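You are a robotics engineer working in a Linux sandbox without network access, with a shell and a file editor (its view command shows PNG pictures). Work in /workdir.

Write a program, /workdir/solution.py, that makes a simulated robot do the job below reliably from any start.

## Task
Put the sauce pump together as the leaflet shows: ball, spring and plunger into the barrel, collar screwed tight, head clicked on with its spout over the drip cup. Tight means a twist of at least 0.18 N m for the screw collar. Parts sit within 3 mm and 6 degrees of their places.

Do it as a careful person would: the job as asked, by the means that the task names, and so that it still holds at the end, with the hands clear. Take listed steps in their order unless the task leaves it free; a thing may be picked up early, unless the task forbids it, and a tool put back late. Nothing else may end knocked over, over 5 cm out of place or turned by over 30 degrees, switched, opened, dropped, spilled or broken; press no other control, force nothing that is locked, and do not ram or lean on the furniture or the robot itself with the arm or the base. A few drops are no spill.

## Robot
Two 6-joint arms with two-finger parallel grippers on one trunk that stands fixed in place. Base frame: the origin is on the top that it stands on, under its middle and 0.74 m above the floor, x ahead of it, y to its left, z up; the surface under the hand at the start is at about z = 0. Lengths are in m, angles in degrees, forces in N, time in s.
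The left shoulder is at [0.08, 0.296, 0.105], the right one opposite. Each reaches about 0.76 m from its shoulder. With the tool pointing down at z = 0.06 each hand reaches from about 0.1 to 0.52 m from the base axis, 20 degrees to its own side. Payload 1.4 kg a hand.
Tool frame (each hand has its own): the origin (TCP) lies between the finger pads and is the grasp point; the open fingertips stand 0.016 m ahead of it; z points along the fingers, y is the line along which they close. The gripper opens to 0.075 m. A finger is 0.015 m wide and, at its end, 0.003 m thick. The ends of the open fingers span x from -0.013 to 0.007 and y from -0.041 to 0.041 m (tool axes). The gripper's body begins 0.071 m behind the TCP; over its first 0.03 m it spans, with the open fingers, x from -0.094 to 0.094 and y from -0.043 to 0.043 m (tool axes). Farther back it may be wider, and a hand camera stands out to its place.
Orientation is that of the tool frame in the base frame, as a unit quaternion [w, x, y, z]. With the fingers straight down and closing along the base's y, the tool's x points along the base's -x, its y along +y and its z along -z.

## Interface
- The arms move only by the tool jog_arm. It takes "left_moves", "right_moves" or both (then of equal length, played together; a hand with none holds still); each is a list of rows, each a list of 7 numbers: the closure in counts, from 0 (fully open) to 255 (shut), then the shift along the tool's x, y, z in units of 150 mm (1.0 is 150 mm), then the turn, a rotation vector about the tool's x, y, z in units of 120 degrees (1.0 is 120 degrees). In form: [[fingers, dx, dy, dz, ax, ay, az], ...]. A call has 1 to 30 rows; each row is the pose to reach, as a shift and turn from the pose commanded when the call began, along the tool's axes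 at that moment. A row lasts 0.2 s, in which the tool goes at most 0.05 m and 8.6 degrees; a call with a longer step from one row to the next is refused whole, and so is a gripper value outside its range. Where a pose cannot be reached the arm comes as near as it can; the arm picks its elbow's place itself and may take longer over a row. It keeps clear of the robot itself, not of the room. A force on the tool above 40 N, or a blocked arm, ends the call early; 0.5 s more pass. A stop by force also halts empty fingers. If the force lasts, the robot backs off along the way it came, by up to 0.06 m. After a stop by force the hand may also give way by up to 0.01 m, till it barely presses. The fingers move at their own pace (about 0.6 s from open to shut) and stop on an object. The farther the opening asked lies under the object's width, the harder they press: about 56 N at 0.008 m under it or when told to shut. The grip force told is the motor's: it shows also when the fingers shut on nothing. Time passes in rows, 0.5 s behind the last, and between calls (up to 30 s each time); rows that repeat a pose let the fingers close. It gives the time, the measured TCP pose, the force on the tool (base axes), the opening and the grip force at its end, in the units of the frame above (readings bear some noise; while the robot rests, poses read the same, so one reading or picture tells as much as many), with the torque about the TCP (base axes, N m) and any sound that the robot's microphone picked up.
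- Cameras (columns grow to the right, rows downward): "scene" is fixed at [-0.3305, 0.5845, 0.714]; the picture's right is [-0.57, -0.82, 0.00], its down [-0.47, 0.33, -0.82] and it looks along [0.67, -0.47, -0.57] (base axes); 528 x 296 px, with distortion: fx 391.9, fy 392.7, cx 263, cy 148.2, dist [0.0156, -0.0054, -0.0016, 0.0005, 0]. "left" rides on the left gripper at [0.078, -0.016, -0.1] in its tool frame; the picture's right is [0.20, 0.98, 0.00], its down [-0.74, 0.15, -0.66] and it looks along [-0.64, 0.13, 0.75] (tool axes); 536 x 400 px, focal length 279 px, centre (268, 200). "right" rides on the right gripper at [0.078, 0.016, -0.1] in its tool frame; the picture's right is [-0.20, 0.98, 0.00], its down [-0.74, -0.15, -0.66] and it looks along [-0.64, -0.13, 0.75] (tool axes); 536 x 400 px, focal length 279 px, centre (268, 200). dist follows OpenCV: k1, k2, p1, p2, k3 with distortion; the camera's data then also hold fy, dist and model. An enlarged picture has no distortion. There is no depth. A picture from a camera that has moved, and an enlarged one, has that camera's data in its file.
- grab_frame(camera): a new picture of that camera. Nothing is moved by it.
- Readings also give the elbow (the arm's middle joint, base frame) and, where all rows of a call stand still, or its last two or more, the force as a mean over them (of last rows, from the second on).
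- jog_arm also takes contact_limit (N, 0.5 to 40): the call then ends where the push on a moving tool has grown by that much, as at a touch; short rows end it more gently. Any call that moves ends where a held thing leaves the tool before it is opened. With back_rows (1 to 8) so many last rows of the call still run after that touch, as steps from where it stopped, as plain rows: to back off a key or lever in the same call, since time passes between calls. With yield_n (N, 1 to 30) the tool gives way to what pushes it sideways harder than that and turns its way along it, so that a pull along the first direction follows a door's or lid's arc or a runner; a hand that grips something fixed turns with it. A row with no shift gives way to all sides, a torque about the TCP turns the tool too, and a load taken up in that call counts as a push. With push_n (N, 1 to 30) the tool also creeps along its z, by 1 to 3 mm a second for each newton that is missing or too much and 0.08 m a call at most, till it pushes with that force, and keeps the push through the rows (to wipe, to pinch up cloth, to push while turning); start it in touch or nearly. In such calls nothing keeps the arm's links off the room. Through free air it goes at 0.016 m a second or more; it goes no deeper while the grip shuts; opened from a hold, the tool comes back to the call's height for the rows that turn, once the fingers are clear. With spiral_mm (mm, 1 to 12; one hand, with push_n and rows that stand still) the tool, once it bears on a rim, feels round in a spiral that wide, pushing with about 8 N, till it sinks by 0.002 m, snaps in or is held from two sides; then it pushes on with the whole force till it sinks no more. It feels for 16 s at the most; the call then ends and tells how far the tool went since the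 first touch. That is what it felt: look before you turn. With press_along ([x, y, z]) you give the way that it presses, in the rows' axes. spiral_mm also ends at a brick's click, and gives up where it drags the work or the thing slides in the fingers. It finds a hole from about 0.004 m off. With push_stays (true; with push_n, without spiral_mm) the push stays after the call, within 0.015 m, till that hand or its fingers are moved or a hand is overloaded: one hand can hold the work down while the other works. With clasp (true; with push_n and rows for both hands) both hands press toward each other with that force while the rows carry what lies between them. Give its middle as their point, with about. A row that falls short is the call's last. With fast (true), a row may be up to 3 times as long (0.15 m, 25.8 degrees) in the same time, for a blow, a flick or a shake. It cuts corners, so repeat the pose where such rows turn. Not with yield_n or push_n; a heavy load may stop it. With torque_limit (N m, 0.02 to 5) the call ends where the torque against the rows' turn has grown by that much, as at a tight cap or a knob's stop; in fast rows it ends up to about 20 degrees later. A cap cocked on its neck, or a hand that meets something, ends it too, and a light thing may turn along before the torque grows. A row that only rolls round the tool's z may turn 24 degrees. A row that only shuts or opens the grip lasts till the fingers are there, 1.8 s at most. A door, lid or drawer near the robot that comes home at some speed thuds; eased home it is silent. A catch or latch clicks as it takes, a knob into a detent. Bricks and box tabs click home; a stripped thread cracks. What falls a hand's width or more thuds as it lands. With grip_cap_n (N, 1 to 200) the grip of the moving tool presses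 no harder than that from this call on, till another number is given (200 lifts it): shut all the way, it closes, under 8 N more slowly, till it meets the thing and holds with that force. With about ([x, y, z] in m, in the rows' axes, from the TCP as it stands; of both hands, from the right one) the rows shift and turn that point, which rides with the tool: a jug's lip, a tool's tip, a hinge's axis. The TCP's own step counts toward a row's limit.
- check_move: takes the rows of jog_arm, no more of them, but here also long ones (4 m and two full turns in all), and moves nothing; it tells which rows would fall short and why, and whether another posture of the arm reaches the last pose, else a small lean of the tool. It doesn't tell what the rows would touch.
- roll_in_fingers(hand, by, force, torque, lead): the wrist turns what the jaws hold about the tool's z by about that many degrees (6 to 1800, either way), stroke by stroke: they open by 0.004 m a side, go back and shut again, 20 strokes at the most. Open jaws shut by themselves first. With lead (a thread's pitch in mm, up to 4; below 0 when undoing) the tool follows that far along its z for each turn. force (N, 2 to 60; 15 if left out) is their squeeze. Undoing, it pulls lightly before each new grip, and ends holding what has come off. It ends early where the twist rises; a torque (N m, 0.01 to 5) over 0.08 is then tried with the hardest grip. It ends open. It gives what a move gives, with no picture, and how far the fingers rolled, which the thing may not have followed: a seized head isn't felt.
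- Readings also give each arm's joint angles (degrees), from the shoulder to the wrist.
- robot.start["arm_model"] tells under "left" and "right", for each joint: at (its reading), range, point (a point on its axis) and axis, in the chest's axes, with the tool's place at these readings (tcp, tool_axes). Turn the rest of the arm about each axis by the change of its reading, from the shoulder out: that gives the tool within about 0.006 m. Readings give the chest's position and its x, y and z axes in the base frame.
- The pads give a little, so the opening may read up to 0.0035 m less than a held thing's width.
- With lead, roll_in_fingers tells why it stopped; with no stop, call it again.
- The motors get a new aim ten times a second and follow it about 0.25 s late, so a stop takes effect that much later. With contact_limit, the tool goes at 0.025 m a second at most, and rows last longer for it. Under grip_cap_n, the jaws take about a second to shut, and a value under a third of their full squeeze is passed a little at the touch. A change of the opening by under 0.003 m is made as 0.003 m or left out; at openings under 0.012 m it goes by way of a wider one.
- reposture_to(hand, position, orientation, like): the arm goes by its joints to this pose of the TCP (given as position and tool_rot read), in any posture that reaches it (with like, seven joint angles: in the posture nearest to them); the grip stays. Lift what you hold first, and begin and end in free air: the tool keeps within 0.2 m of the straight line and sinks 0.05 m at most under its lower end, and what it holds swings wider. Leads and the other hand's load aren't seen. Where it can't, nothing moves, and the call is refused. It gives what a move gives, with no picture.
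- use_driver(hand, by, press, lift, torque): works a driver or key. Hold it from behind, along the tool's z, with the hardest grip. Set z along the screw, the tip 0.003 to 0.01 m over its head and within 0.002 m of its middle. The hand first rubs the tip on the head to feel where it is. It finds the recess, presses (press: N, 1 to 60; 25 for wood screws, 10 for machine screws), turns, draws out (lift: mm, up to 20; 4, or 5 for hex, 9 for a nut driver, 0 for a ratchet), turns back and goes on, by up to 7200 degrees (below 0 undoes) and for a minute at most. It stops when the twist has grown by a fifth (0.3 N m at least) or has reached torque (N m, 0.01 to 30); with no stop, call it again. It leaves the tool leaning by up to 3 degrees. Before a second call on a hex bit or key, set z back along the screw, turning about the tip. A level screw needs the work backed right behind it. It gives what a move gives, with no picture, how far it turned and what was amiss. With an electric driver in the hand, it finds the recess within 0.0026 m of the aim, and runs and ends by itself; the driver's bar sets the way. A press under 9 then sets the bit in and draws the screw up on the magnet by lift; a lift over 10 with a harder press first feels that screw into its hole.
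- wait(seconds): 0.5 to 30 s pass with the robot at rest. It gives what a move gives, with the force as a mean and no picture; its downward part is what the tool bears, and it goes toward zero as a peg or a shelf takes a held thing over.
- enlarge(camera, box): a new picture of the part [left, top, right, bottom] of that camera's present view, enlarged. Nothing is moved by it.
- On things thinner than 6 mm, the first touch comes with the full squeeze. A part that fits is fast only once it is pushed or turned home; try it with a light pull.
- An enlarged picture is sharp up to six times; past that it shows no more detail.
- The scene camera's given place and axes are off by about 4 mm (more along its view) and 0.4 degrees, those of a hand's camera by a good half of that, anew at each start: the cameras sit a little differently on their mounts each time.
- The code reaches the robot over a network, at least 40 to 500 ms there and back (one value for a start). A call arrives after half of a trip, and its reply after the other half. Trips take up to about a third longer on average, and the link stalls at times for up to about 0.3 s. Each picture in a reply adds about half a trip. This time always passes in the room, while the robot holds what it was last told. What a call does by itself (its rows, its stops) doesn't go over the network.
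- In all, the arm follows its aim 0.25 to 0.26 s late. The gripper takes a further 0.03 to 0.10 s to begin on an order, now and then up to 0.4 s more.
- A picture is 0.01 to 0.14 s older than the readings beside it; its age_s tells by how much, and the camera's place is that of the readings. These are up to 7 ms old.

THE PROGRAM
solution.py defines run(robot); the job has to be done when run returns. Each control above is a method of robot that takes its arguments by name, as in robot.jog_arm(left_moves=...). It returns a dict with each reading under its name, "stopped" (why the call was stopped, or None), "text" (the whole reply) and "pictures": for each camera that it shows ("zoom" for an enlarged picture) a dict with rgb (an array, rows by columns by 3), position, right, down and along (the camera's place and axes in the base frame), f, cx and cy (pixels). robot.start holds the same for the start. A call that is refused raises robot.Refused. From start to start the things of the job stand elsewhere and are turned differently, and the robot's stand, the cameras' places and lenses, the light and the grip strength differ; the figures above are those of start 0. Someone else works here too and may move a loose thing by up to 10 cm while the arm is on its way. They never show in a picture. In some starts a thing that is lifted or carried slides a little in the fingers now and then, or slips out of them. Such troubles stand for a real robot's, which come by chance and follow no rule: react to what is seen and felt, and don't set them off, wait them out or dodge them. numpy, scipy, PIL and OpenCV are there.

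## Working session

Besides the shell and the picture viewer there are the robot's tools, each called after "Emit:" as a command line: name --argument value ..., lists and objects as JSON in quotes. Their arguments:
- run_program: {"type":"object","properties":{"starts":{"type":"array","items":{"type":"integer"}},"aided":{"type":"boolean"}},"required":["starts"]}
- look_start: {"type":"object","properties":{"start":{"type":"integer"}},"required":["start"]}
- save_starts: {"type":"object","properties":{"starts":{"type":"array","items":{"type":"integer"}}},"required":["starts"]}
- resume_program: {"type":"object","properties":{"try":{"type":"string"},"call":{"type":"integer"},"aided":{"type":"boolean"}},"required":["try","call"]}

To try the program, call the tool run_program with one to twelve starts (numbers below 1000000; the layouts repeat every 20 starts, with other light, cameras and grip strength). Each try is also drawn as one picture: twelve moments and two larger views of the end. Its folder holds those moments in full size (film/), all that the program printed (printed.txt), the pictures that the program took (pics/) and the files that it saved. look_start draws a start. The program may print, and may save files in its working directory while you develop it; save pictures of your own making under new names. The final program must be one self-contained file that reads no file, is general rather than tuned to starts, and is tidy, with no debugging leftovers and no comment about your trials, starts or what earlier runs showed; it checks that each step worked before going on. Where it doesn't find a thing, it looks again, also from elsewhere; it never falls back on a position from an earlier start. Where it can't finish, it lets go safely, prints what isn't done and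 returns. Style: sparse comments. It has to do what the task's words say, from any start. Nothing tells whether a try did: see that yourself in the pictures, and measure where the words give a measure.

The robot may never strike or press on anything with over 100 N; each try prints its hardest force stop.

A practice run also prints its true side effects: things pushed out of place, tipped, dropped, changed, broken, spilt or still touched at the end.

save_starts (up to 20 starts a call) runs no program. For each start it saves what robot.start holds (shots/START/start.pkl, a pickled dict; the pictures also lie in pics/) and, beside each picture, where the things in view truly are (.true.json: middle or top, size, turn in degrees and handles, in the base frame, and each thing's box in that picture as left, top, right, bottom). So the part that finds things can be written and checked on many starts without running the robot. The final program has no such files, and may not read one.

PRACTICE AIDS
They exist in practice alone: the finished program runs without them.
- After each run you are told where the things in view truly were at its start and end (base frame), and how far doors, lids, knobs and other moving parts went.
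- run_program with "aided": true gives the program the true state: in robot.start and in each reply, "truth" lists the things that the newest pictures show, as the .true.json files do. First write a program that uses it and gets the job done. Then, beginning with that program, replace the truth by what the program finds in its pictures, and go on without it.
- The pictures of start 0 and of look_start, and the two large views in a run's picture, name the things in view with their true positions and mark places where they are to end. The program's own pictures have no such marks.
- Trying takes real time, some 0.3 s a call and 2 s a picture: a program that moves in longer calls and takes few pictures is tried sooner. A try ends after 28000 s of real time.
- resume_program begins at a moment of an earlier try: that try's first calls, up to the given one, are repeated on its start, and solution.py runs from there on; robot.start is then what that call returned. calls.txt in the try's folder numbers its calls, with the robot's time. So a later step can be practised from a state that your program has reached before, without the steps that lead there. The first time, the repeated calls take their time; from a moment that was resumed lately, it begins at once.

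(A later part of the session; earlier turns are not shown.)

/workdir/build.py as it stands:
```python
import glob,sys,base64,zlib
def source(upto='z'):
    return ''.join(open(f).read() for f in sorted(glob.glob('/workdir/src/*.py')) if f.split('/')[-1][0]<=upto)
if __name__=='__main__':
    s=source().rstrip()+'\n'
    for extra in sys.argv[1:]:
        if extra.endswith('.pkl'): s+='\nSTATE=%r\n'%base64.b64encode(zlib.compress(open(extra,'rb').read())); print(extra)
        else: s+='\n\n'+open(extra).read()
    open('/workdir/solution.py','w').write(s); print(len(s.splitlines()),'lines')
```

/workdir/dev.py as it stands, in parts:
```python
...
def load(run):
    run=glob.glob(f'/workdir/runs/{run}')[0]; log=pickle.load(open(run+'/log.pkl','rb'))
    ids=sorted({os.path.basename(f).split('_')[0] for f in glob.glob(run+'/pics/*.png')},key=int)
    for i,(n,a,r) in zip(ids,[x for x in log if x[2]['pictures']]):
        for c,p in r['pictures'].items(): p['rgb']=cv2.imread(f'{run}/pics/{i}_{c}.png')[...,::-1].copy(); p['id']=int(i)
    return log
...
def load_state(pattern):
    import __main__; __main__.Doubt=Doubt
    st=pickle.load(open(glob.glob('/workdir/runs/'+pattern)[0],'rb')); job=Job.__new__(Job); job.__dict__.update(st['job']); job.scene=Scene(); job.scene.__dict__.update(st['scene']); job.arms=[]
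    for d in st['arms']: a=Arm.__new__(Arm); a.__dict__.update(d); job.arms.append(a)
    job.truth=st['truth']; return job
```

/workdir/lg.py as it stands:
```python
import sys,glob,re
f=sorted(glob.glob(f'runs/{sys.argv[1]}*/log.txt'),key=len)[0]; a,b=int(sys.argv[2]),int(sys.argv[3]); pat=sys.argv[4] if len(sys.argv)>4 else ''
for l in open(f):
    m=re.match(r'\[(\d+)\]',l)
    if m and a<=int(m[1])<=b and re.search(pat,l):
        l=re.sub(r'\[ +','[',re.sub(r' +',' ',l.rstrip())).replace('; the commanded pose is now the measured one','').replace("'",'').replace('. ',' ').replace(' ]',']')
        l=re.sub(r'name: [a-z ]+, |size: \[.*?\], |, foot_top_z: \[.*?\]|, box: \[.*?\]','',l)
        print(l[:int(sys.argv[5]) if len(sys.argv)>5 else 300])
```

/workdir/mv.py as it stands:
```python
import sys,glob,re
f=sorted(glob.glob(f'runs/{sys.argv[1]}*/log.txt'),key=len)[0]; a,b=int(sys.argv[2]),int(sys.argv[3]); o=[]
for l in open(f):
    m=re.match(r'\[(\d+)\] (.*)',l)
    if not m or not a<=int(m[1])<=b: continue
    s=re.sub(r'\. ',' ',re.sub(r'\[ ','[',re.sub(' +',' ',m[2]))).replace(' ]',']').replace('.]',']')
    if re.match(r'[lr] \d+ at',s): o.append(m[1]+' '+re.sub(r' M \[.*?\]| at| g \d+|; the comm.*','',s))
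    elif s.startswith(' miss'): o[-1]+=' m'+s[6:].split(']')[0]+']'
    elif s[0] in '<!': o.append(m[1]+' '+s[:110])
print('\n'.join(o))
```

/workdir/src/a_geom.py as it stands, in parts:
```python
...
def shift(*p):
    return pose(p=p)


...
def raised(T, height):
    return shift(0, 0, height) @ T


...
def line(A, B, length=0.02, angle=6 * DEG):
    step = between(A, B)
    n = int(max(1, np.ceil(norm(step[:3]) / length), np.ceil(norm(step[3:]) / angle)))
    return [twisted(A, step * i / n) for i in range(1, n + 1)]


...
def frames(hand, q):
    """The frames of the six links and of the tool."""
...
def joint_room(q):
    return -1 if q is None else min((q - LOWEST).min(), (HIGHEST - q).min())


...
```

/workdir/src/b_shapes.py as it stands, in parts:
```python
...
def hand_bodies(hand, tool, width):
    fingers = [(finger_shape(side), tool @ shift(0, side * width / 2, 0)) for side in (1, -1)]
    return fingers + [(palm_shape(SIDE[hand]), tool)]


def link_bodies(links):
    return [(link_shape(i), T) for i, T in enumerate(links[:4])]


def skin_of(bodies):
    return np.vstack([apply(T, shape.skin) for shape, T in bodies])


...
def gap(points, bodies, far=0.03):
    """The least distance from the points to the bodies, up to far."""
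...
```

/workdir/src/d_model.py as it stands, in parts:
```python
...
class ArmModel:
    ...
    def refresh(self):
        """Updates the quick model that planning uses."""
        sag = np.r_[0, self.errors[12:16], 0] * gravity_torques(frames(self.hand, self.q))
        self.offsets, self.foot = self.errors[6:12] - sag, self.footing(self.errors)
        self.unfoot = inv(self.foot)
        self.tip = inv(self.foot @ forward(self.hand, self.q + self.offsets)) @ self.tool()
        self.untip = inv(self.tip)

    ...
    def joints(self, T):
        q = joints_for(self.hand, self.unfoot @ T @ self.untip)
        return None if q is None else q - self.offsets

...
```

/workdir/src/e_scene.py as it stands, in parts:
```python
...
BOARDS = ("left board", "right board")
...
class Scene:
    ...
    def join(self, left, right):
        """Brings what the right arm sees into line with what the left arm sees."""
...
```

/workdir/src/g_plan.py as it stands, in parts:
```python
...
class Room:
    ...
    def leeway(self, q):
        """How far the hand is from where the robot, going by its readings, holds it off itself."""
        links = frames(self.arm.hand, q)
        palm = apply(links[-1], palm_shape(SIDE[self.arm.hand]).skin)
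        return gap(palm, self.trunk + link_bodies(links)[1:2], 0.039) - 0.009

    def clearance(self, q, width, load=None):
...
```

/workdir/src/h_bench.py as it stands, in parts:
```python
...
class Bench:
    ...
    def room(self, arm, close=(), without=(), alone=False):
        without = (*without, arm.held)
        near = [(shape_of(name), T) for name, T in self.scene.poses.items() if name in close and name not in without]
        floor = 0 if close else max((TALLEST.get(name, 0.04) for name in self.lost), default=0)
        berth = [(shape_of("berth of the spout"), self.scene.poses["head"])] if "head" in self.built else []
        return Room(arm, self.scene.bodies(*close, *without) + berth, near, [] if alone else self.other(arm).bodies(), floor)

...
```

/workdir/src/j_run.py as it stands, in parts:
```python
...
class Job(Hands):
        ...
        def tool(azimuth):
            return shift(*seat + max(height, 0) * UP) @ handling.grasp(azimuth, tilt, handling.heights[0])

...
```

View /workdir/runs/024_start28/film.png

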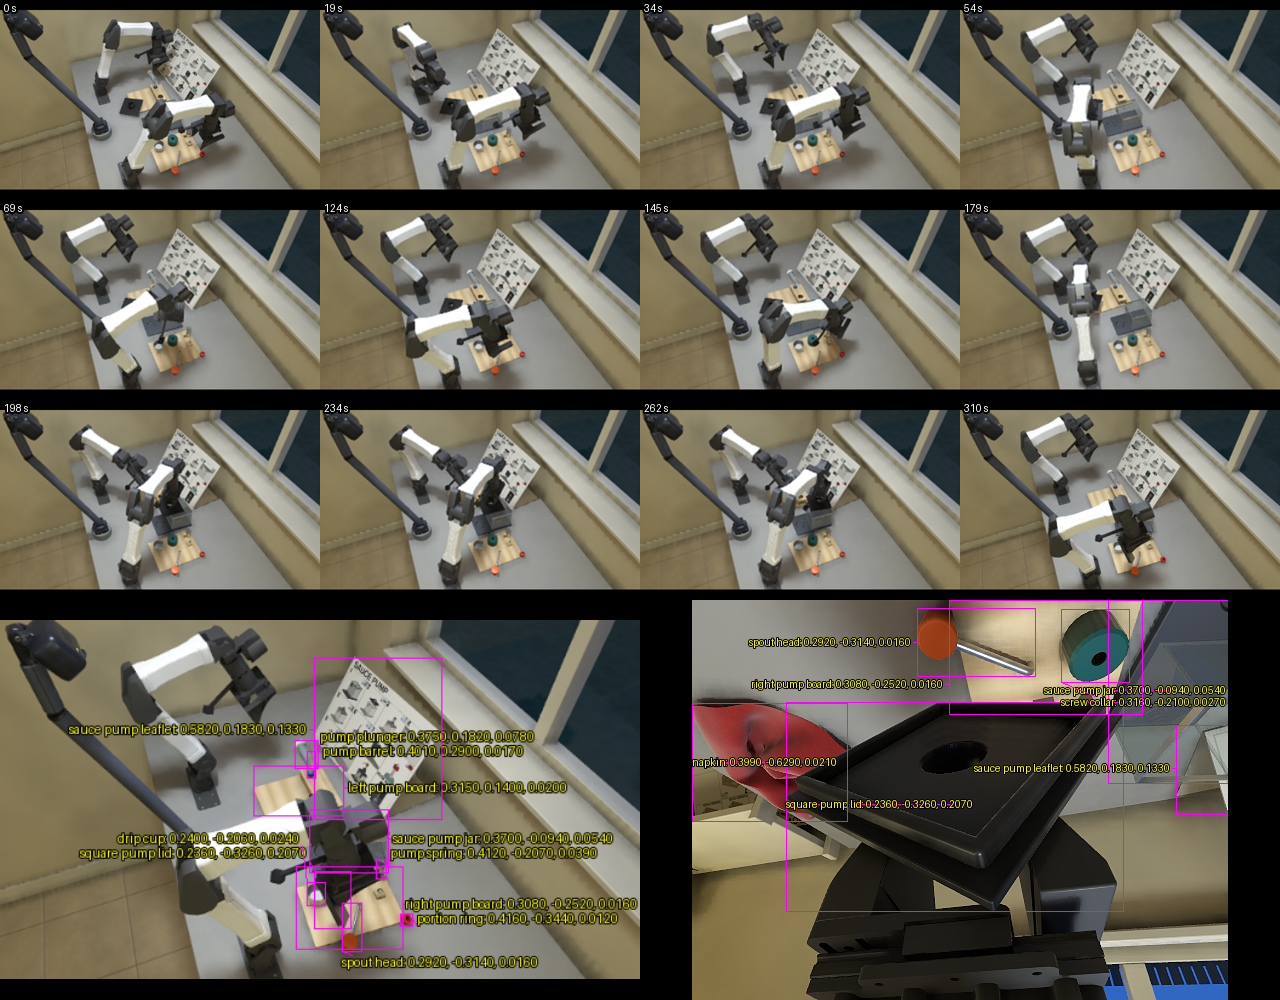

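```bash
cd /workdir && python3 lg.py 024_start28 60 140 'adjust|<|!!|register|>' 330; python3 mv.py 024_start28 112 140; python3 - <<'E'
import pickle
L=pickle.load(open('/workdir/runs/024_start28/log.pkl','rb'))
last=None
for i,(n,k,r) in enumerate(L):
    for x in r.get('truth',[]):
        if x['name']=='sauce pump jar' and (x['centre'],x['yaw'])!=last: last=(x['centre'],x['yaw']); print(i,last)
E
```

```text
[63] register r 2.1mm 0.46deg [74 32 -17 62 -0 -24.]
[63] adjust [r] lid s0.87/604 d[-0 0 -0.] err[-0.1 1.3 0.2] tilt 6.1/6
[70] < grasp lid (right, cost 2.5 tilt 12)
[75] register r 6.6mm 1.19deg [39 24 -24 78 1 -1.]
[77] register l 8.2mm 1.42deg [-45 -14 35 21 -9 7.]
[77] adjust [r, l] jar s0.59/636 d[0.1 0.3 0] err[-44.3 14.7 0.5] tilt 0.2/0 | lid s0.64/852 d[0.1 0.1 0.1] err[-0.3 0.9 1.3] tilt 0.7/1
[77] > line_up lid
[84] register r 5.2mm 1.13deg [39 24 -20 74 0 -2.]
[86] register l 6.3mm 1.19deg [-45 -14 35 21 -9 7.]
[86] adjust [r, l] jar s0.47/485 d[1.4 0.9 0.1] err[-39.9 15.4 0.6] tilt 0.3/0 | lid s0.64/877 d[0.6 0 0.3] err[-0.2 0.8 1.4] tilt 0.2/0
[88] > lower lid
[92] < lower lid (7.9, lid[0.367, -0.057, 0.125]y87.0t0)
[92] > wiggle lid
[93] > lower lid
[96] < lower lid (8.0, lid[0.366, -0.059, 0.125]y87.0t0)
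[97] > line_up lid
[104] register r 4.3mm 0.74deg [38 25 -22 75 0 -1.]
[106] register l 8.9mm 1.33deg [-45 -14 35 21 -9 7.]
[106] adjust [r, l] jar s0.49/537 d[1 0.6 0] err[-36.6 14.8 0.8] tilt 0.4/0 | lid s0.62/875 d[0.4 -0.1 0.6] err[-0.4 1 2.2] tilt 2.2/2
[113] register r 7.3mm 1.01deg [38 23 -20 73 0 -2.]
[115] register l 7.4mm 1.81deg [-45 -14 35 21 -9 7.]
[115] adjust [r, l] jar s0.35/532 d[0.7 0.3 0.1] err[-32.9 12 1] tilt 0.4/0 | lid s0.67/867 d[0 0 0.] err[0.8 0.7 0.7] tilt 0.2/0
[115] !! line_up lid the pump is not where it was
[115] !! carry lid the pump is not where it was
[116] > set_down
[118] !! set_down the right arm was stopped: stopped in row 9 (right hand): the force on the tool passed its limit at 44 N (the readings are from after the stop)
[119] > set_down
[121] !! set_down the right arm was stopped: stopped in row 7 (right hand): the force on the tool passed its limit at 41 N (the readings are from after the stop)
[122] > set_down
[124] !! set_down the right arm was stopped: stopped in row 12 (right hand): the arm was blocked
[125] > set_down
[127] !! set_down the right arm was stopped: stopped in row 11 (right hand): the arm was blocked
[128] > set_down
[130] !! set_down the right arm was stopped: stopped in row 10 (right hand): the arm was blocked
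[131] > set_down
[133] !! set_down the right arm was stopped: stopped in row 10 (right hand): the arm was blocked
[133] !! giving up the lid could not be put in its place
[134] > set_down
[136] !! set_down the right arm was stopped: stopped in row 10 (right hand): the arm was blocked
115 !! line_up lid the pump is not where it was
115 !! carry lid the pump is not where it was
116 r 4 [364.8 -61.6 182.6] F [-2 -1.6 -3.2] w 40.7 
117 r 12 [379.7 -48.9 133.9] F [-2.2 -3.8 21.4] w 39.8 
118 r 12 [382.3 -50.3 136.8] F [-0.9 -1.2 1.9] w 39.8 stopped in row 9 (right hand): the force on the tool passed its limit 44 N (the readings are from after the stop)
118 !! set_down the right arm was stopped: stopped in row 9 (right hand): the force on the tool passed its limit a
119 r 4 [379.7 -52 151.9] F [-4.8 -3.7 -4.3] w 39.8 
120 r 5 [393.9 -38.6 130.4] F [-8 -3 22.2] w 39.6 
121 r 11 [393.4 -38.7 137.7] F [-0.8 -0.1 1.3] w 39.8 stopped in row 7 (right hand): the force on the tool passed its limit 41 N (the readings are from after the stop)
121 !! set_down the right arm was stopped: stopped in row 7 (right hand): the force on the tool passed its limit a
122 r 4 [392.6 -39.5 154.3] F [-2.5 -1.7 -3.6] w 39.8 
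123 r 7 [414.5 -42.4 133.3] F [0.6 -4.8 24.7] w 39.8 
124 r 12 [461 17.9 92.9] F [0.6 -0.6 0.6] w 39.6 stopped in row 12 (right hand): the arm was blocked
124 !! set_down the right arm was stopped: stopped in row 12 (right hand): the arm was blocked; the commanded pose
125 r 4 [451.3 10.3 111.8] F [-1.2 -1 -1.8] w 39.6 
126 r 7 [436.2 17.9 103.4] F [5.3 2.1 3.3] w 39.6 
127 r 11 [442.9 27.2 105.1] F [1.2 0.6 0.3] w 39.6 stopped in row 11 (right hand): the arm was blocked
127 !! set_down the right arm was stopped: stopped in row 11 (right hand): the arm was blocked; the commanded pose
128 r 4 [431.8 18 122.1] F [-3.6 -3.4 -2.8] w 39.6 
129 r 4 [429.8 21.7 103] F [6.1 6.7 7.8] w 39.6 
130 r 10 [438.7 28.1 107.2] F [0.9 1.3 0.4] w 39.6 stopped in row 10 (right hand): the arm was blocked
130 !! set_down the right arm was stopped: stopped in row 10 (right hand): the arm was blocked; the commanded pose
131 r 4 [427.7 18.7 124.6] F [-2.8 -2.8 -2.5] w 39.6 
132 r 3 [427.9 20.6 105.3] F [3.1 3.4 7.5] w 39.6 
133 r 10 [435.6 26.9 106.9] F [-0.2 0.7 0.7] w 39.6 stopped in row 10 (right hand): the arm was blocked
133 !! set_down the right arm was stopped: stopped in row 10 (right hand): the arm was blocked; the commanded pose
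133 !! giving up the lid could not be put in its place
134 r 4 [427.7 19.4 124.7] F [-3.5 -3.6 -2.9] w 39.6 
135 r 3 [427.6 20.3 106.1] F [5.4 4.7 6.4] w 39.6 
136 r 10 [437.2 28.7 107.7] F [0.6 1.3 0.9] w 39.6 stopped in row 10 (right hand): the arm was blocked
136 !! set_down the right arm was stopped: stopped in row 10 (right hand): the arm was blocked; the commanded pose
137 l 20 [239.9 327.2 207] F [-0.1 -1.3 1] w 75.0 
139 r 38 [236.8 -325.8 215.6] F [1.4 -0.1 0.7] w 39.6 
0 ([0.319, -0.059, 0.054], -93.0)
61 ([0.367, -0.071, 0.054], -93.0)
124 ([0.367, -0.072, 0.054], -93.0)
138 ([0.37, -0.094, 0.054], -106.0)
```

```bash
cd /workdir && python3 st.py '024_start23' | cut -c1-1500; python3 st.py '024_start20' | cut -c1-1500;  python3 st.py '024_start51' | cut -c1-2000; cat > tr.py <<'E'
import pickle,sys,glob
# tr.py RUN name...: how the truth of these things changed
for f in sorted(glob.glob(f'/workdir/runs/{sys.argv[1]}/log.pkl')):
  L=pickle.load(open(f,'rb'))
  for name in sys.argv[2:]:
    last=None;o=[]
    for i,(n,k,r) in enumerate(L):
        for x in r.get('truth',[]):
            if x['name'].endswith(name) and (last is None or max(abs(a-b) for a,b in zip(x['centre'],last))>0.0025): last=x['centre']; o.append(f"{i}:{[round(v*1000) for v in last]}y{x['yaw']:.0f}t{x['tilt']}".replace(' ',''))
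    print(f.split('/')[-2],name,' '.join(o))
E
python3 tr.py '024_start2[03]' jar lid barrel ball; python3 tr.py '024_start51' head
```

```text
024_start23 46:+barrel~2 53:+spring~1 59:+ball~2 =survey| 70:Gr12 L0.1 C2/1/0/0 =lid| 113:Gr38 L2.4 C2/0/1/0 =barrel| 167!the right arm was stopped: stopped in row 18 (right hand): the held thing left the tool; the commanded pose is now the measured one 178:Gr20 185!the pump is not where it was 186:set_down ♪thud 187!right arm was stopped: stopped in row 12 (right hand): the held thing left the tool; the commanded pose is now the measured one 188:find jar 205:+jar~3 205:find ball 219:+ball~125 223!the ball is not where it was 223:find ball 235:+ball~137 235!no grasp serves for the ball 235:find ball 245:-ball~198 251:+ball~130 251!no grasp serves for the ball 251:find ball 264:-ball~106 271:-ball~122 278:-ball~230 326:+ball~298 326!no grasp serves for the ball 326!the ball could not be put in its place 

024_start20 46:+barrel~3 53:+spring~4 59:+ball~3 =survey| 71:Gl12 L0.3 C1/0/0/0 =lid| 114:Gl38 L1.1 C0/-0/0/0 =barrel| 177:Gr20 L119.1 ♪thud Clost 224:find ball 240:-ball~77 248:-ball~90 256:-ball~87 301:-ball~223 307:-ball~313 314:-ball~267 359:-ball~308 365:+ball~169 365!no grasp serves for the ball 365:find ball 375:+ball~175 375!no grasp serves for the ball 375:find ball 385:+ball~168 385!no grasp serves for the ball 385:find ball 398:-ball~93 404:+ball~166 404!no grasp serves for the ball 404:find ball 416:-ball~92 422:+ball~168 422!no grasp serves for the ball 422:find ball 434:+ball~161 434!no grasp serves for the ball 434:find ball 445:+ball~180 445!the ball could not be put in its place 

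024_start51 46:+barrel~3 53:+spring~6 59:+ball~6 =survey| 71:Gl12 L-0.3 C0/0/0/0 =lid| 115:Gl32 L0.3 C1/-0/0/0 =barrel| 180:Gr26 L117.5 ♪thud C0/-0/0/0 =ball| 222:Gr32 L70.6 C0/-1/0/0 =spring| 273:Gl32 L-0.5 C0/-0/0/0 =plunger| 324:Gr38 L10.2 C1/9/0/0 372:screw C1/0/0/0 =collar| 467:Gr38 L5.5 C1/-0/1/0 =ring| 543:Gr5 544:set_down 545!right arm was stopped: stopped in row 15 (right hand): the held thing left the tool; the commanded pose is now the measured one 545!the right arm was stopped: stopped in row 15 (right hand): the held thing left the tool; the commanded pose is now the measured one 546:find head 557:-head~14 563:-head~72 569:-head~46 617:-head~7 623:-head~70 629:-head~46 674:-head~85 680:-head~12 688:-head~71 688!the head is nowhere to be seen 688:find head 700:-head~47 706:-head~69 712:-head~11 757:-head~23 763:-head~80 771:-head~396 819:-head~84 826:-head~81 832:-head~68 832!the head is nowhere to be seen 832:find head 843:-head~13 848:+head~14 848!no grasp serves for the head 848:find head 858:-head~12 864:-head~45 870:-head~70 916:-head~395 923:-head~33 930:+head~58 930!no grasp serves for the head 930:find head 941:+head~6 941!no grasp serves for the head 941:find head 951:-head~52 957:-head~86 963:-head~45 1005:+head~12 1005!no grasp serves for the head 1005!the head could not be put in its place 

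024_start20 jar 0:[219,43,54]y-82t0
024_start20 lid 0:[259,253,26]y-89t0 72:[256,254,66]y-89t0 73:[256,48,147]y-82t0 80:[256,46,140]y-82t0 81:[255,48,134]y-82t1 83:[255,47,131]y-82t0 89:[256,48,127]y-81t0 90:[257,48,124]y-81t0 92:[257,48,120]y-81t0 93:[257,48,117]y-82t0 165:[276,51,122]y-81t5
024_start20 barrel 0:[416,245,69]y-85t0 115:[415,245,110]y-86t1 116:[256,48,212]y-123t1 123:[256,51,213]y-123t1 124:[258,48,208]y-123t1 125:[257,48,204]y-123t1 127:[256,48,201]y-123t0 135:[256,48,190]y-123t1 136:[256,48,187]y-123t0 138:[257,48,182]y-123t0 139:[256,48,178]y-123t0 140:[257,48,173]y-123t0 141:[257,47,168]y-123t0 142:[256,48,163]y-123t0 143:[256,48,157]y-123t0 144:[257,48,152]y-123t0 145:[256,48,148]y-123t0 146:[256,48,142]y-123t0 147:[256,48,137]y-123t0 148:[256,48,132]y-123t0 149:[256,48,128]y-123t0 150:[257,48,122]y-123t0 151:[256,48,117]y-123t0 152:[256,48,113]y-123t0 153:[256,48,108]y-123t0 154:[256,48,102]y-123t0 155:[256,48,98]y-123t0 156:[256,48,92]y-123t0 160:[257,47,89]y-123t0 165:[279,51,94]y-147t5
024_start20 ball 0:[395,-140,27]y-90t0 178:[396,-141,69]y-89t1 179:[259,44,185]y-66t1 185:[261,51,177]y-66t3 186:[261,50,172]y-66t4 187:[261,49,169]y-66t4 188:[261,49,166]y-66t4 194:[261,50,163]y-66t4 195:[261,51,160]y-66t4 198:[266,52,154]y-87t54 199:[282,52,48]y-12t128
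024_start23 jar 0:[280,-57,54]y-97t0
024_start23 lid 0:[221,124,26]y150t0 71:[221,123,67]y150t0 72:[316,-61,145]y91t0 78:[316,-62,149]y83t0 79:[318,-63,141]y83t0 80:[318,-63,135]y83t0 82:[318,-63,132]y83t0 88:[317,-62,128]y83t0 89:[317,-62,123]y83t0 91:[317,-62,118]y83t0 167:[367,-177,53]y27t137 169:[338,-185,45]y-7t141 170:[335,-188,45]y-11t140 178:[332,-189,44]y-13t140 207:[327,-180,55]y-7t132 210:[322,-191,45]y-21t139 221:[312,-192,45]y-21t142 224:[270,-188,44]y-70t132 284:[225,-169,59]y-168t128 287:[269,-177,53]y-139t122
024_start23 barrel 0:[375,98,71]y-90t0 114:[375,99,115]y-90t0 115:[318,-57,213]y-104t0 122:[317,-62,215]y-104t0 123:[319,-63,211]y-105t0 124:[319,-64,207]y-105t0 125:[318,-64,202]y-105t0 132:[317,-63,198]y-105t0 134:[317,-62,190]y-105t0 136:[317,-62,187]y-105t0 138:[317,-62,179]y-105t0 139:[317,-62,174]y-105t0 140:[316,-63,169]y-105t0 141:[317,-63,164]y-105t0 142:[317,-62,160]y-105t0 143:[317,-62,154]y-105t0 144:[316,-63,149]y-105t0 145:[316,-63,144]y-105t0 146:[316,-63,139]y-105t0 147:[317,-62,134]y-105t0 148:[316,-63,129]y-105t0 149:[316,-63,124]y-105t0 150:[316,-63,118]y-105t0 151:[316,-63,113]y-105t0 152:[316,-63,109]y-105t0 153:[316,-63,104]y-105t0 154:[316,-63,99]y-105t0 155:[316,-63,94]y-105t0 156:[317,-63,91]y-105t0 167:[354,-163,72]y-151t136 169:[325,-174,67]y177t141 170:[320,-178,67]y174t140 178:[317,-179,66]y171t138 207:[314,-162,71]y177t126 210:[309,-177,64]y160t135 221:[308,-175,67]y160t140 224:[267,-167,61]y111t128 284:[225,-167,59]y13t126 287:[269,-178,54]y39t118
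024_start23 ball 0:[395,-240,27]y-90t0 179:[393,-242,67]y-91t3 180:[316,-67,184]y-69t3 186:[314,-69,217]y-69t3 187:[306,-74,23]y-179t16 188:[295,-72,23]y-82t81
024_start51 head 0:[228,-263,13]y50t3 544:[228,-263,57]y50t3 545:[161,-282,13]y-23t81
```

```bash
cd /workdir && python3 mv.py 024_start20 156 178; echo; python3 mv.py 024_start23 156 172; python3 lg.py 024_start23 156 170 'adjust|register|>|=='; cat dev.py u36.py
```

```text
156 l 1 [253.3 55.8 154.6] F [1.4 -2.3 0.9] w 36.6  m[0.1 0.1 2.3]
157 l 1 [254.2 55.5 152.2] F [1.5 -1 1.9] w 36.6  m[-0.8 0.6 -0.3]
158 l 1 [253.7 55 152] F [1.7 -0.7 5.6] w 36.6  m[-0.4 1.1 -4.1]
158 < lower barrel ('1.1', 'barrel[0.257, 0.047, 0.09]y-123.0t0')
159 l 2 [253.9 55.2 152.1] F [-1.4 1.8 0.1] w 36.6 
160 l 2 [255.3 55 152.8] F [-0.1 0.2 0.1] w 50.7 
164 < check barrel (array([0.3, -0.3, 0.2, 0]), 'barrel[0.257, 0.047, 0.089]y-123.0t0')
165 l 17 [248.8 329 205.5] F [-0.2 -1.7 -1.3] w 50.7 
166 l 2 [248.8 329.2 205.6] F [0.7 0.2 -2.3] w 74.7 
167 r 2 [222 -5.4 158] F [0.1 0.2 0.4] w 21.3 
168 r 11 [395.4 -139.7 74] F [-2.4 -0.9 -1.3] w 21.3 
171 r 1 [396.1 -138.8 70.5] F [0.2 -0.3 1.1] w 21.3 
172 r 2 [395.2 -139.3 56.6] F [0.1 0.1 0.2] w 21.3 
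173 r 1 [395.7 -139.6 52.5] F [0.9 1 2] w 21.3  m[-0.7 0.2 -0.3]
174 r 1 [394.7 -139.9 47.6] F [0.3 1.3 1.1] w 21.3  m[0.3 0.6 -0.3]
175 r 1 [395.1 -139.8 43.2] F [-0.7 0.6 0.8] w 21.3  m[-0 0.5 0.3]
176 r 1 [395.7 -139.2 40.4] F [1.6 0.7 1.3] w 21.3  m[-0.6 -0.1 -0.1]
177 r 2 [395.9 -139.1 39] F [0.1 0.2 1.5] w 12.6 {'grip_cap_n': 15} 
177 < grasp ball ('right', 'cost 3.0 tilt 20')
178 r 12 [396.8 -139.7 80.2] F [-1.2 -0.4 -1.8] w 12.9 

156 r 1 [309.7 -66.5 152.5] F [1 1.7 1.3] w 36.4  m[-0.4 -0.6 -1.4]
157 r 1 [310.1 -66.3 152.4] F [1.1 1.2 2.4] w 36.4  m[-1 -0.9 -5.4]
157 < lower barrel ('2.4', 'barrel[0.317, -0.062, 0.091]y-105.0t1')
158 r 2 [310.9 -67.3 152.4] F [0.7 1 0.3] w 36.4 
159 r 2 [310.9 -67.2 152.5] F [0 0 0.6] w 50.7 
160 r 1 [309.2 -69.3 157.4] F [0.4 -1.2 -0.9] w 50.7 
164 < check barrel (array([2.2, 0.5, 1 , 0]), 'barrel[0.317, -0.062, 0.089]y-105.0t0')
165 l 17 [250.2 323.6 198.1] F [0.9 0.4 1.5] w 75.1 
166 r 2 [308.5 -69.8 161.1] F [0.4 -1.4 -0.4] w 36.0 
167 r 23 [429.3 -194.6 129.9] F [-0.4 0.9 0.1] w 21.4 stopped in row 18 (right hand): the held thing left the tool
167 !! grasp ball the right arm was stopped: stopped in row 18 (right hand): the held thing left the tool; the com
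167 !! carry ball the right arm was stopped: stopped in row 18 (right hand): the held thing left the tool; the com
168 l 1 [247.4 325.3 195.8] F [-0.8 0 -1.7] w 75.1 
169 r 4 [396.2 -240 74.2] F [-4.2 -0.7 -0.7] w 21.4 
172 r 1 [395.4 -239.8 69] F [0.3 1.1 1.2] w 21.4 
[160] > check barrel
[162] register l 0.7mm 0.18deg [-33 14 -4 62 -47 65.]
[164] register r 1.9mm 0.77deg [42 -9 21 41 -2 4.]
[164] adjust [l, r] jar s0.73/90 d[-0.2 -0.3 0] err[0.3 0.4 0.5] tilt 0.0/0 | lid s0.71/609 d[-0.3 -0.3 0] err[-0.5 -0.5 0.6] tilt 0.5/0 | barrel s0.76/514 d[-0.4 -0.9 -0.2] err[0.2 0.8 0.6] tilt 1.0/0
[164] ===== barrel t=0 cpu=112
[164] > carry ball
[164] > grasp ball
[167] > carry ball
[167] > grasp ball
import os; os.environ['OPENBLAS_NUM_THREADS']='1'
import build,pickle,glob,time,sys
exec(compile(build.source(),'sol','exec'))
np.set_printoptions(precision=2,suppress=True,linewidth=170)
NAMES={'sauce pump jar':'jar','square pump lid':'lid','pump barrel':'barrel','valve ball':'ball','pump spring':'spring','pump plunger':'plunger','portion ring':'ring','drip cup':'cup','screw collar':'collar','spout head':'head','left pump board':'left board','right pump board':'right board','sauce pump leaflet':'leaflet'}
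def load(run):
    run=glob.glob(f'/workdir/runs/{run}')[0]; log=pickle.load(open(run+'/log.pkl','rb'))
    ids=sorted({os.path.basename(f).split('_')[0] for f in glob.glob(run+'/pics/*.png')},key=int)
    for i,(n,a,r) in zip(ids,[x for x in log if x[2]['pictures']]):
        for c,p in r['pictures'].items(): p['rgb']=cv2.imread(f'{run}/pics/{i}_{c}.png')[...,::-1].copy(); p['id']=int(i)
    return log
def truths(log):
    t={}
    for n,a,r in log:
        for x in r.get('truth',[]):
            if x['name'] in NAMES: t[NAMES[x['name']]]=x
    return t
def survey_shots(k):
    log=load(f'00[67]_start{k}'); arms={h:ArmModel(h,log[0][2]) for h in SIDE}; shots={h:[] for h in SIDE}
    for i,(n,a,r) in enumerate(log):
        if 'left_position' in r:
            for A in arms.values(): A.read(r)
        for h in SIDE:
            if h in r['pictures']: shots[h].append(Shot(arms[h],arms['left' if h=='right' else 'right'],r['pictures'][h]))
    return arms,shots,truths(log)
def offby(scene,name,t):
    T=scene.poses[name]; c=apply(T,shape_of(name).middle)
    return (c-t[name]['centre'])*1000, np.degrees(lean(T))-t[name]['tilt']
def draw(image,scene,names=None,scale=1,poses=None):
    im=cv2.resize(image.rgb[...,::-1],None,fx=scale,fy=scale,interpolation=cv2.INTER_CUBIC); poses=poses or scene.poses
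    for n in names or poses:
        e=image.visible_edges(shape_of(n),poses[n],[(shape_of(k),T) for k,T in poses.items()])
        for u in (image.project(outline(e,poses[n],image.shot.camera[:3,3])[0])+.5)*scale-.5: cv2.circle(im,(int(u[0]*8),int(u[1]*8)),6,(0,255,0),-1,cv2.LINE_AA,3)
    return im[::-1,::-1].copy()
def show(ims,cols=4,scale=1):
    ims=list(ims)
    while len(ims)%cols: ims.append(np.zeros_like(ims[0]))
    cv2.imwrite('/workdir/v/a.png',cv2.resize(np.vstack([np.hstack(ims[i:i+cols]) for i in range(0,len(ims),cols)]),None,fx=scale,fy=scale,interpolation=cv2.INTER_AREA))
def run_shots(run):
    log=load(run); arms={h:ArmModel(h,log[0][2]) for h in SIDE}; shots=[]; last={}
    for i,(n,a,r) in enumerate(log):
        if 'left_position' in r:
            for A in arms.values(): A.read(r)
        for c,p in r['pictures'].items():
            h=a.get('camera',c)
            if h not in SIDE: continue
            if c=='zoom' and h in last and norm(last[h].reading[:3,3]-p['position'])<3e-4: last[h].images.append(Image(last[h],p)); last[h].images[-1].id=p['id']
            elif c!='zoom': last[h]=Shot(arms[h],arms['left' if h=='right' else 'right'],p); last[h].images[0].id=p['id']; shots.append(last[h])
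    return arms,shots,log
def plot(series,size=(900,150),lines=True,label=''):
    """series: list of (x,y,colours)"""
    W,H=size; im=np.full((H,W,3),255,np.uint8); X=np.concatenate([s[0] for s in series]); Y=np.concatenate([s[1] for s in series])
    x0,x1,y0,y1=X.min(),X.max()+1e-9,Y.min(),Y.max()+1e-9; f=lambda x,y:(int(40+(x-x0)/(x1-x0)*(W-50)),int(H-14-(y-y0)/(y1-y0)*(H-20)))
    def ticks(a,b,n):
        s=10**np.floor(np.log10((b-a)/n)); s*=[m for m in(1,2,5,10) if (b-a)/(s*m)<=n][0]; return np.arange(np.ceil(a/s)*s,b,s)
    for y in ticks(y0,y1,6): cv2.line(im,f(x0,y),f(x1,y),(215,)*3); cv2.putText(im,'%.3g'%round(y,6),(0,f(x0,y)[1]+3),0,.35,(0,0,0))
    for x in ticks(x0,x1,W//70): cv2.line(im,f(x,y0),f(x,y1),(215,)*3); cv2.putText(im,'%.3g'%round(x,6),(f(x,y0)[0]-8,H-2),0,.35,(0,0,0))
    for x,y,c in series:
        P=[f(a,b) for a,b in zip(x,y)]
        if lines: cv2.polylines(im,[np.array(P)],False,(150,)*3 if isinstance(c,list) else c)
        for i,p in enumerate(P): cv2.circle(im,p,2,c[i] if isinstance(c,list) else c,-1)
    cv2.putText(im,label,(45,12),0,.45,(0,100,0)); return im
def dumps(run,pattern='*'):
    run=glob.glob(f'/workdir/runs/{run}')[0]; log=pickle.load(open(run+'/log.pkl','rb'))
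    ids=sorted({os.path.basename(f).split('_')[0] for f in glob.glob(run+'/pics/*.png')},key=int); w=[(i,x) for i,x in enumerate(log) if x[2]['pictures']]
    n0=max(int(l.split()[0]) for l in open(run+'/calls.txt') if l.split() and l.split()[0].isdigit())-len(log)+1
    pics={i+n0:(k,x[2]['pictures']) for k,(i,x) in zip(ids[::-1],w[::-1])}
    def pic(n):
        k,P=pics[n]; (c,p),=P.items(); return {**p,'rgb':cv2.imread(f'{run}/pics/{k}_{c}.png')[...,::-1].copy()}
    for f in sorted(glob.glob(f'{run}/refit{pattern}.pkl')):
        d=pickle.load(open(f,'rb')); arms={}
        for a in d['arms']: A=Arm.__new__(Arm); A.__dict__.update(a); arms[A.hand]=A
        shots=[]
        for s in d['shots']:
            S=Shot(arms[s['hand']],arms['left' if s['hand']=='right' else 'right'],pic(s['images'][0][0])); S.q,S.width,S.residue=s['q'],s['width'],s['residue']; S.place()
            S.images+=[Image(S,pic(i[0])) for i in s['images'][1:]]; shots.append(S)
        sc=Scene(); sc.poses=d['poses']; D=Doubt.__new__(Doubt); D.__dict__.update(d['doubt'])
        yield type('D',(),dict(name=d['name'],scene=sc,shots=shots,truth=d['truth'],doubt=D,file=f[14:],images=[i for s in shots for i in s.images]))
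def load_state(pattern):
    import __main__; __main__.Doubt=Doubt
    st=pickle.load(open(glob.glob('/workdir/runs/'+pattern)[0],'rb')); job=Job.__new__(Job); job.__dict__.update(st['job']); job.scene=Scene(); job.scene.__dict__.update(st['scene']); job.arms=[]
    for d in st['arms']: a=Arm.__new__(Arm); a.__dict__.update(d); job.arms.append(a)
    job.truth=st['truth']; return job
from dev import *
import re
# every step of every run: stall (no motion, no force though commanded) against model gaps
def parts(hand,q,width):
    L=np.array(frames(hand,q)); h=hand_bodies(hand,L[-1],width); l=link_bodies(L); return h,l,L
def report(run,ns):
    log=pickle.load(open(f'runs/{run}/log.pkl','rb')); 
    for n in ns:
        k=n
        while 'left_position' not in log[k][2]: k-=1
        r=log[k][2]; hand='left' if 'left_moves' in log[k][1] else 'right'; B={}
        for h in SIDE:
            w,x,y,z=r[h+'_tool_rot']; T=pose(Rotation.from_quat([x,y,z,w]).as_matrix(),r[h+'_position']); q=joints_for(h,T); B[h]=parts(h,q,r[h+'_gripper_width'])+(q,)
        h,l,L,q=B[hand]; o=B['left' if hand=='right' else 'right']; palm=h[2][0]; out=[]
        for nm,so in zip(('rail','motor','cam','stalk'),palm.solids):
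            P=apply(L[-1],so.surface(0.006)); out.append(f"{nm}: z{P[:,2].min()*1000:.0f} mast{gap(P,[(link_shape('mast'),np.eye(4))],.2)*1000:.0f} l0 {gap(P,l[:1],.2)*1000:.0f} l1 {gap(P,l[1:2],.2)*1000:.0f} other{gap(P,o[0]+o[1],.2)*1000:.0f} at{P.mean(0)*1000}")
        P=skin_of(l[2:]); out.append(f"links: mast{gap(P,[(link_shape('mast'),np.eye(4))],.2)*1000:.0f} other{gap(P,o[0]+o[1],.2)*1000:.0f}")
        print(run,n,hand,np.degrees(q).round(),'aim-q',np.degrees(log[k][1]['aim']-q).round(1),'fing z %.0f'%(skin_of(h[:2])[:,2].min()*1000),repr(r['text'][:0])); print('   '+'\n   '.join(out))
if __name__=='__main__': report(sys.argv[1],map(int,sys.argv[2:]))
```

View /workdir/runs/024_start23/film.png

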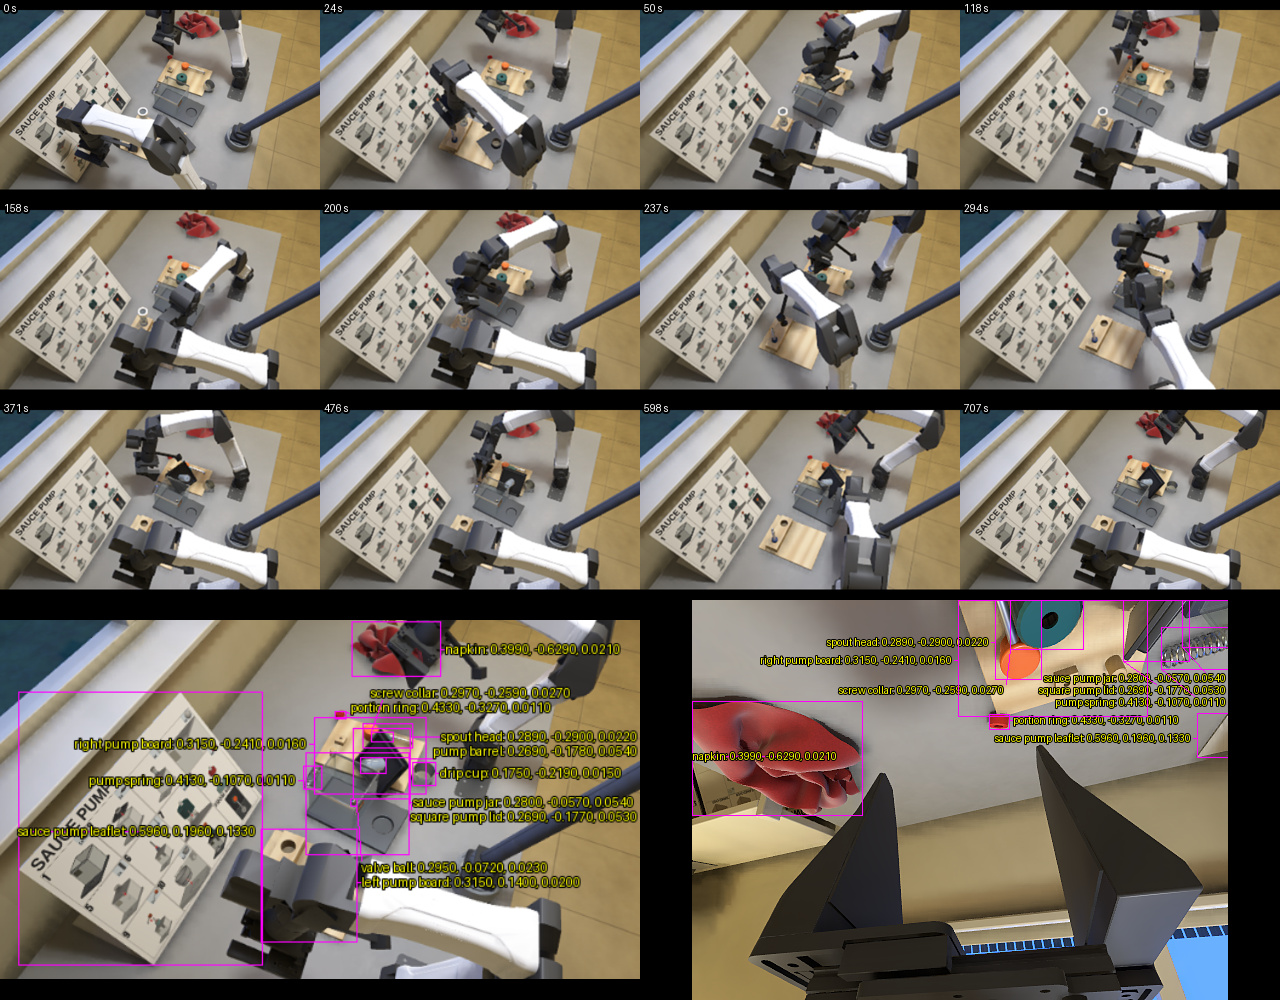

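```bash
cd /workdir && cat > u39.py <<'E'
from dev import *
for run in ('024_start20','024_start23'):
    j=load_state(run+'/state_*_barrel.pkl'); arm=min(j.arms,key=lambda a:norm(a.tool()[:3,3]-j.scene.poses['barrel'][:3,3]-[0,0,.11]))
    arm.refresh(); room=j.room(arm,(*BOARDS,'jar','lid'),('barrel',)); print(run,arm.hand,arm.width,np.degrees(arm.q))
    T=raised(arm.tool()@shift(0,0,-.025),.018)
    for P in [arm.tool()]+line(arm.tool(),T,.008):
        q=arm.joints(P); links=arm.frames(q); hand=hand_bodies(arm.hand,links[-1],arm.width); pts=skin_of(hand+link_bodies(links)[2:])
        print('  jr %.1f cl %.1f leeway %.1f other %.1f close %.1f loose %.1f'%(np.degrees(joint_room(q)),room.clearance(q,arm.width)*1000,room.leeway(q)*1000,gap(pts,room.other_arm,.045)*1000-15,gap(pts,room.close)*1000,gap(pts,room.loose)*1000))
E
python3 u39.py; cat src/a_geom.py | sed -n 1,181p
```

```text
024_start20 left 0.0507 [-50.26 -14.45  26.94  41.28   0.1   -0.71]
  jr 46.7 cl -10.3 leeway 30.0 other -10.3 close 4.5 loose 30.0
  jr 45.2 cl -12.6 leeway 30.0 other -12.6 close 9.0 loose 30.0
  jr 43.6 cl -14.8 leeway 30.0 other -14.8 close 13.7 loose 30.0
  jr 42.0 cl -15.1 leeway 30.0 other -15.1 close 18.9 loose 30.0
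  jr 40.5 cl -11.2 leeway 30.0 other -11.2 close 24.8 loose 30.0
  jr 38.9 cl -7.5 leeway 30.0 other -7.5 close 30.0 loose 30.0
  jr 37.4 cl -4.1 leeway 30.0 other -4.1 close 30.0 loose 30.0
024_start23 right 0.0507 [42.19 -8.61 21.08 41.36 -2.17  3.54]
  jr 46.6 cl 2.3 leeway 30.0 other 2.3 close 8.4 loose 30.0
  jr 45.1 cl 0.8 leeway 30.0 other 0.8 close 13.4 loose 30.0
  jr 43.6 cl -1.0 leeway 30.0 other -1.0 close 18.5 loose 30.0
  jr 42.1 cl 0.7 leeway 30.0 other 0.7 close 24.6 loose 30.0
  jr 40.6 cl 4.7 leeway 30.0 other 4.7 close 30.0 loose 30.0
  jr 39.1 cl 10.9 leeway 30.0 other 10.9 close 30.0 loose 30.0
  jr 37.6 cl 15.1 leeway 30.0 other 15.1 close 30.0 loose 30.0
"""Puts the sauce pump together, guided by the two hand cameras.

Edge models of the parts are fitted to the pictures; the same fit calibrates the arms.
Lengths are in metres and angles in radians, except that shapes are drawn up in millimetres.
"""
import copy
import itertools
from collections import defaultdict
from functools import lru_cache, partial

import cv2
import numpy as np
from numpy.linalg import inv, norm
from scipy.spatial import ConvexHull
from scipy.spatial.transform import Rotation

MM = 0.001
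DEG = np.pi / 180
UP = np.array([0.0, 0.0, 1.0])


class Setback(Exception):
    """A step that did not work out."""


# ---------------------------------------------------------------- geometry

def unit(v):
    return v / (norm(v, axis=-1, keepdims=True) + 1e-12)


def rot(vector):
    return Rotation.from_rotvec(np.array(vector, float)).as_matrix()


def rx(a):
    c, s = np.cos(a), np.sin(a)
    return np.array([[1, 0, 0], [0, c, -s], [0, s, c]])


def ry(a):
    c, s = np.cos(a), np.sin(a)
    return np.array([[c, 0, s], [0, 1, 0], [-s, 0, c]])


def rz(a):
    c, s = np.cos(a), np.sin(a)
    return np.array([[c, -s, 0], [s, c, 0], [0, 0, 1]])


def pose(R=np.eye(3), p=(0, 0, 0)):
    T = np.zeros(np.shape(R)[:-2] + (4, 4))
    T[..., :3, :3], T[..., :3, 3], T[..., 3, 3] = R, p, 1
    return T


def shift(*p):
    return pose(p=p)


def apply(T, points):
    return np.asarray(points) @ T[:3, :3].T + T[:3, 3]


def twisted(T, step):
    """T shifted by step[:3] and turned about its own origin by step[3:], both in base axes."""
    return pose(rot(step[..., 3:]) @ T[..., :3, :3], T[..., :3, 3] + step[..., :3])


def between(A, B):
    """The step for which twisted(A, step) is B."""
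    return np.r_[B[:3, 3] - A[:3, 3], Rotation.from_matrix(B[:3, :3] @ A[:3, :3].T).as_rotvec()]


def about(point, R):
    return pose(R, point - R @ point)


def spread(level, height, tilt, yaw):
    """Standard deviations of a step, from millimetres and degrees."""
    return np.array([level * MM, level * MM, height * MM, tilt * DEG, tilt * DEG, yaw * DEG])


def swing(a, b):
    """The smallest rotation that takes direction a to direction b."""
    axis = np.cross(a, b)
    return rot(unit(axis) * np.arctan2(norm(axis), np.dot(a, b)))


def lean(T):
    return np.arccos(np.clip(T[2, 2], -1, 1))


def heading(v):
    return np.arctan2(v[1], v[0])


def wrap(angle, period=2 * np.pi):
    return (angle + period / 2) % period - period / 2


def raised(T, height):
    return shift(0, 0, height) @ T


def turned_like(T, other, period=0):
    """T turned about its own axis, by whole periods if any, so as to be most like the other pose."""
    M = T[:3, :3].T @ other[:3, :3]
    angle = np.arctan2(M[1, 0] - M[0, 1], M[0, 0] + M[1, 1])
    return T @ pose(rz(angle - wrap(angle, period) if period else angle))


def line(A, B, length=0.02, angle=6 * DEG):
    step = between(A, B)
    n = int(max(1, np.ceil(norm(step[:3]) / length), np.ceil(norm(step[3:]) / angle)))
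    return [twisted(A, step * i / n) for i in range(1, n + 1)]


# ---------------------------------------------------------------- kinematics

SIDE = {"left": 1, "right": -1}
SHOULDER = {hand: np.array([0.06, 0.3 * side, 0.105]) for hand, side in SIDE.items()}
LOWEST = np.array([-148, -88, -55, -88, -88, -118]) * DEG
HIGHEST = np.array([173, 118, 85, 88, 88, 118]) * DEG
LINKS = [(rz, 2, (0, 0, 0)), (ry, 1, (0.02, 0, 0)), (ry, 1, (0, 0, 0.264)),
         (ry, 1, (0.245, 0, 0.06)), (rz, 2, (0.074, 0, 0)), (rx, 0, (0, 0, 0))]
MASSES = [(0, (0, 0, 0)), (1.4, (0, 0, 0.13)), (1.0, (0.12, 0, 0.05)),
          (0.45, (0.06, 0, 0)), (0.4, (0.03, 0, 0)), (0.7, (0.08, 0, 0))]
TOOL = pose(ry(90 * DEG), (0.1663, 0, -0.044))


def frames(hand, q):
    """The frames of the six links and of the tool."""
    T, found = pose(p=SHOULDER[hand]), []
    for (turn, _, offset), angle in zip(LINKS, q):
        T = T @ pose(turn(angle), offset)
        found.append(T)
    return found + [T @ TOOL]


def forward(hand, q):
    return frames(hand, q)[-1]


def joints_for(hand, T):
    """The joint angles that reach the tool pose T, or None."""
    R = T[:3, :3] @ TOOL[:3, :3].T
    wrist = T[:3, 3] - R @ TOOL[:3, 3] - SHOULDER[hand]
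    M = rz(-heading(wrist)) @ R
    pitch = np.arctan2(-M[2, 0], M[0, 0])
    out = np.hypot(*wrist[:2]) - 0.02 - 0.074 * np.cos(pitch)
    up = wrist[2] + 0.074 * np.sin(pitch)
    a, b, d = 0.264, np.hypot(0.245, 0.06), np.hypot(out, up)
    if not a - b < d < a + b:
        return None
    shoulder = np.arctan2(out, up) - np.arccos((a * a + d * d - b * b) / (2 * a * d))
    elbow = np.pi - np.arccos((a * a + b * b - d * d) / (2 * a * b)) - np.arctan2(0.245, 0.06)
    return np.array([heading(wrist), shoulder, elbow, pitch - shoulder - elbow,
                     np.arcsin(np.clip(M[1, 0], -1, 1)), np.arctan2(-M[1, 2], M[1, 1])])


def joint_room(q):
    return -1 if q is None else min((q - LOWEST).min(), (HIGHEST - q).min())


def jacobian(links, point):
    """The step of a point on the hand for a turn of each joint."""
    axes = np.array([T[:3, axis] for T, (_, axis, _) in zip(links, LINKS)])
    return np.r_[np.cross(axes, point - np.array(links)[:6, :3, 3]).T, axes.T]


def gravity_torques(links):
    return sum(9.81 * mass * jacobian(links, apply(links[i], centre))[2] * (np.arange(6) <= i)
               for i, (mass, centre) in enumerate(MASSES))


def pointing(azimuth, tilt):
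    """Fingers down, then swung by tilt toward the azimuth; they close level."""
    return rz(azimuth) @ ry(np.pi - tilt)
```

```bash
cd /workdir && ls runs | tr '\n' ' ' | cut -c1-2500; echo; for d in runs/01[5-9]_* runs/02*; do [ -f $d/log.txt ] && grep -E "^\[[0-9]+\] !! (carry|grasp|set_down|settle|screw)" $d/log.txt | grep -E "left the tool|do not hold|not where|shifted" | awk -v d=${d#runs/} '{n=$1; if(n!=last) print d,$0; last=n}' | sed 's/the .* arm was stopped: stopped in row//; s/; the commanded.*//' | cut -c1-110; done
```

```text
002_start1 003_start10 004_start13 005_start13 006_start0 006_start1 006_start2 006_start3 006_start4 006_start5 006_start6 006_start7 006_start8 006_start9 007_start10 007_start11 007_start12 007_start13 007_start14 007_start15 007_start16 007_start17 007_start18 007_start19 008_start13 009_start13 010_start11 010_start12 011_start11 011_start13 011_start2 012_start11 012_start12 012_start9 013_start11 013_start12 013_start9 014_start9 015_start9 016_start9 017_start9 018_start9 019_start9 020_start0 020_start12 020_start13 020_start2 020_start3 020_start9 021_start1 021_start10 021_start11 021_start4 021_start5 021_start6 021_start7 021_start8 023_start14 023_start15 023_start16 023_start17 023_start18 023_start19 023_start25 023_start28 024_start18 024_start20 024_start22 024_start23 024_start25 024_start28 024_start29 024_start34 024_start39 024_start51 

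020_start2 [171] !! grasp ball the ball is not where it was
020_start9 [580] !! carry cup the pump is not where it was
021_start1 [224] !! carry spring  7 (right hand): the held thing left the tool
021_start1 [625] !! grasp cup the fingers do not hold the cup
021_start4 [591] !! grasp cup the cup is not where it was
021_start5 [458] !! grasp ring the ring is not where it was
021_start5 [530] !! carry head  7 (right hand): the held thing left the tool
021_start5 [569] !! carry head the head has shifted in the fingers
023_start17 [514] !! grasp head the head is not where it was
023_start18 [72] !! carry lid  5 (left hand): the held thing left the tool
023_start25 [320] !! grasp collar the collar is not where it was
023_start28 [188] !! carry ball the ball has shifted in the fingers
024_start22 [553] !! grasp cup the cup is not where it was
024_start23 [167] !! grasp ball  18 (right hand): the held thing left the tool
024_start23 [185] !! carry ball the pump is not where it was
024_start23 [187] !! set_down   12 (right hand): the held thing left the tool
024_start23 [223] !! grasp ball the ball is not where it was
024_start28 [115] !! carry lid the pump is not where it was
024_start29 [463] !! grasp ring the ring is not where it was
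024_start29 [529] !! grasp head the head is not where it was
024_start51 [545] !! set_down   15 (right hand): the held thing left the tool
```

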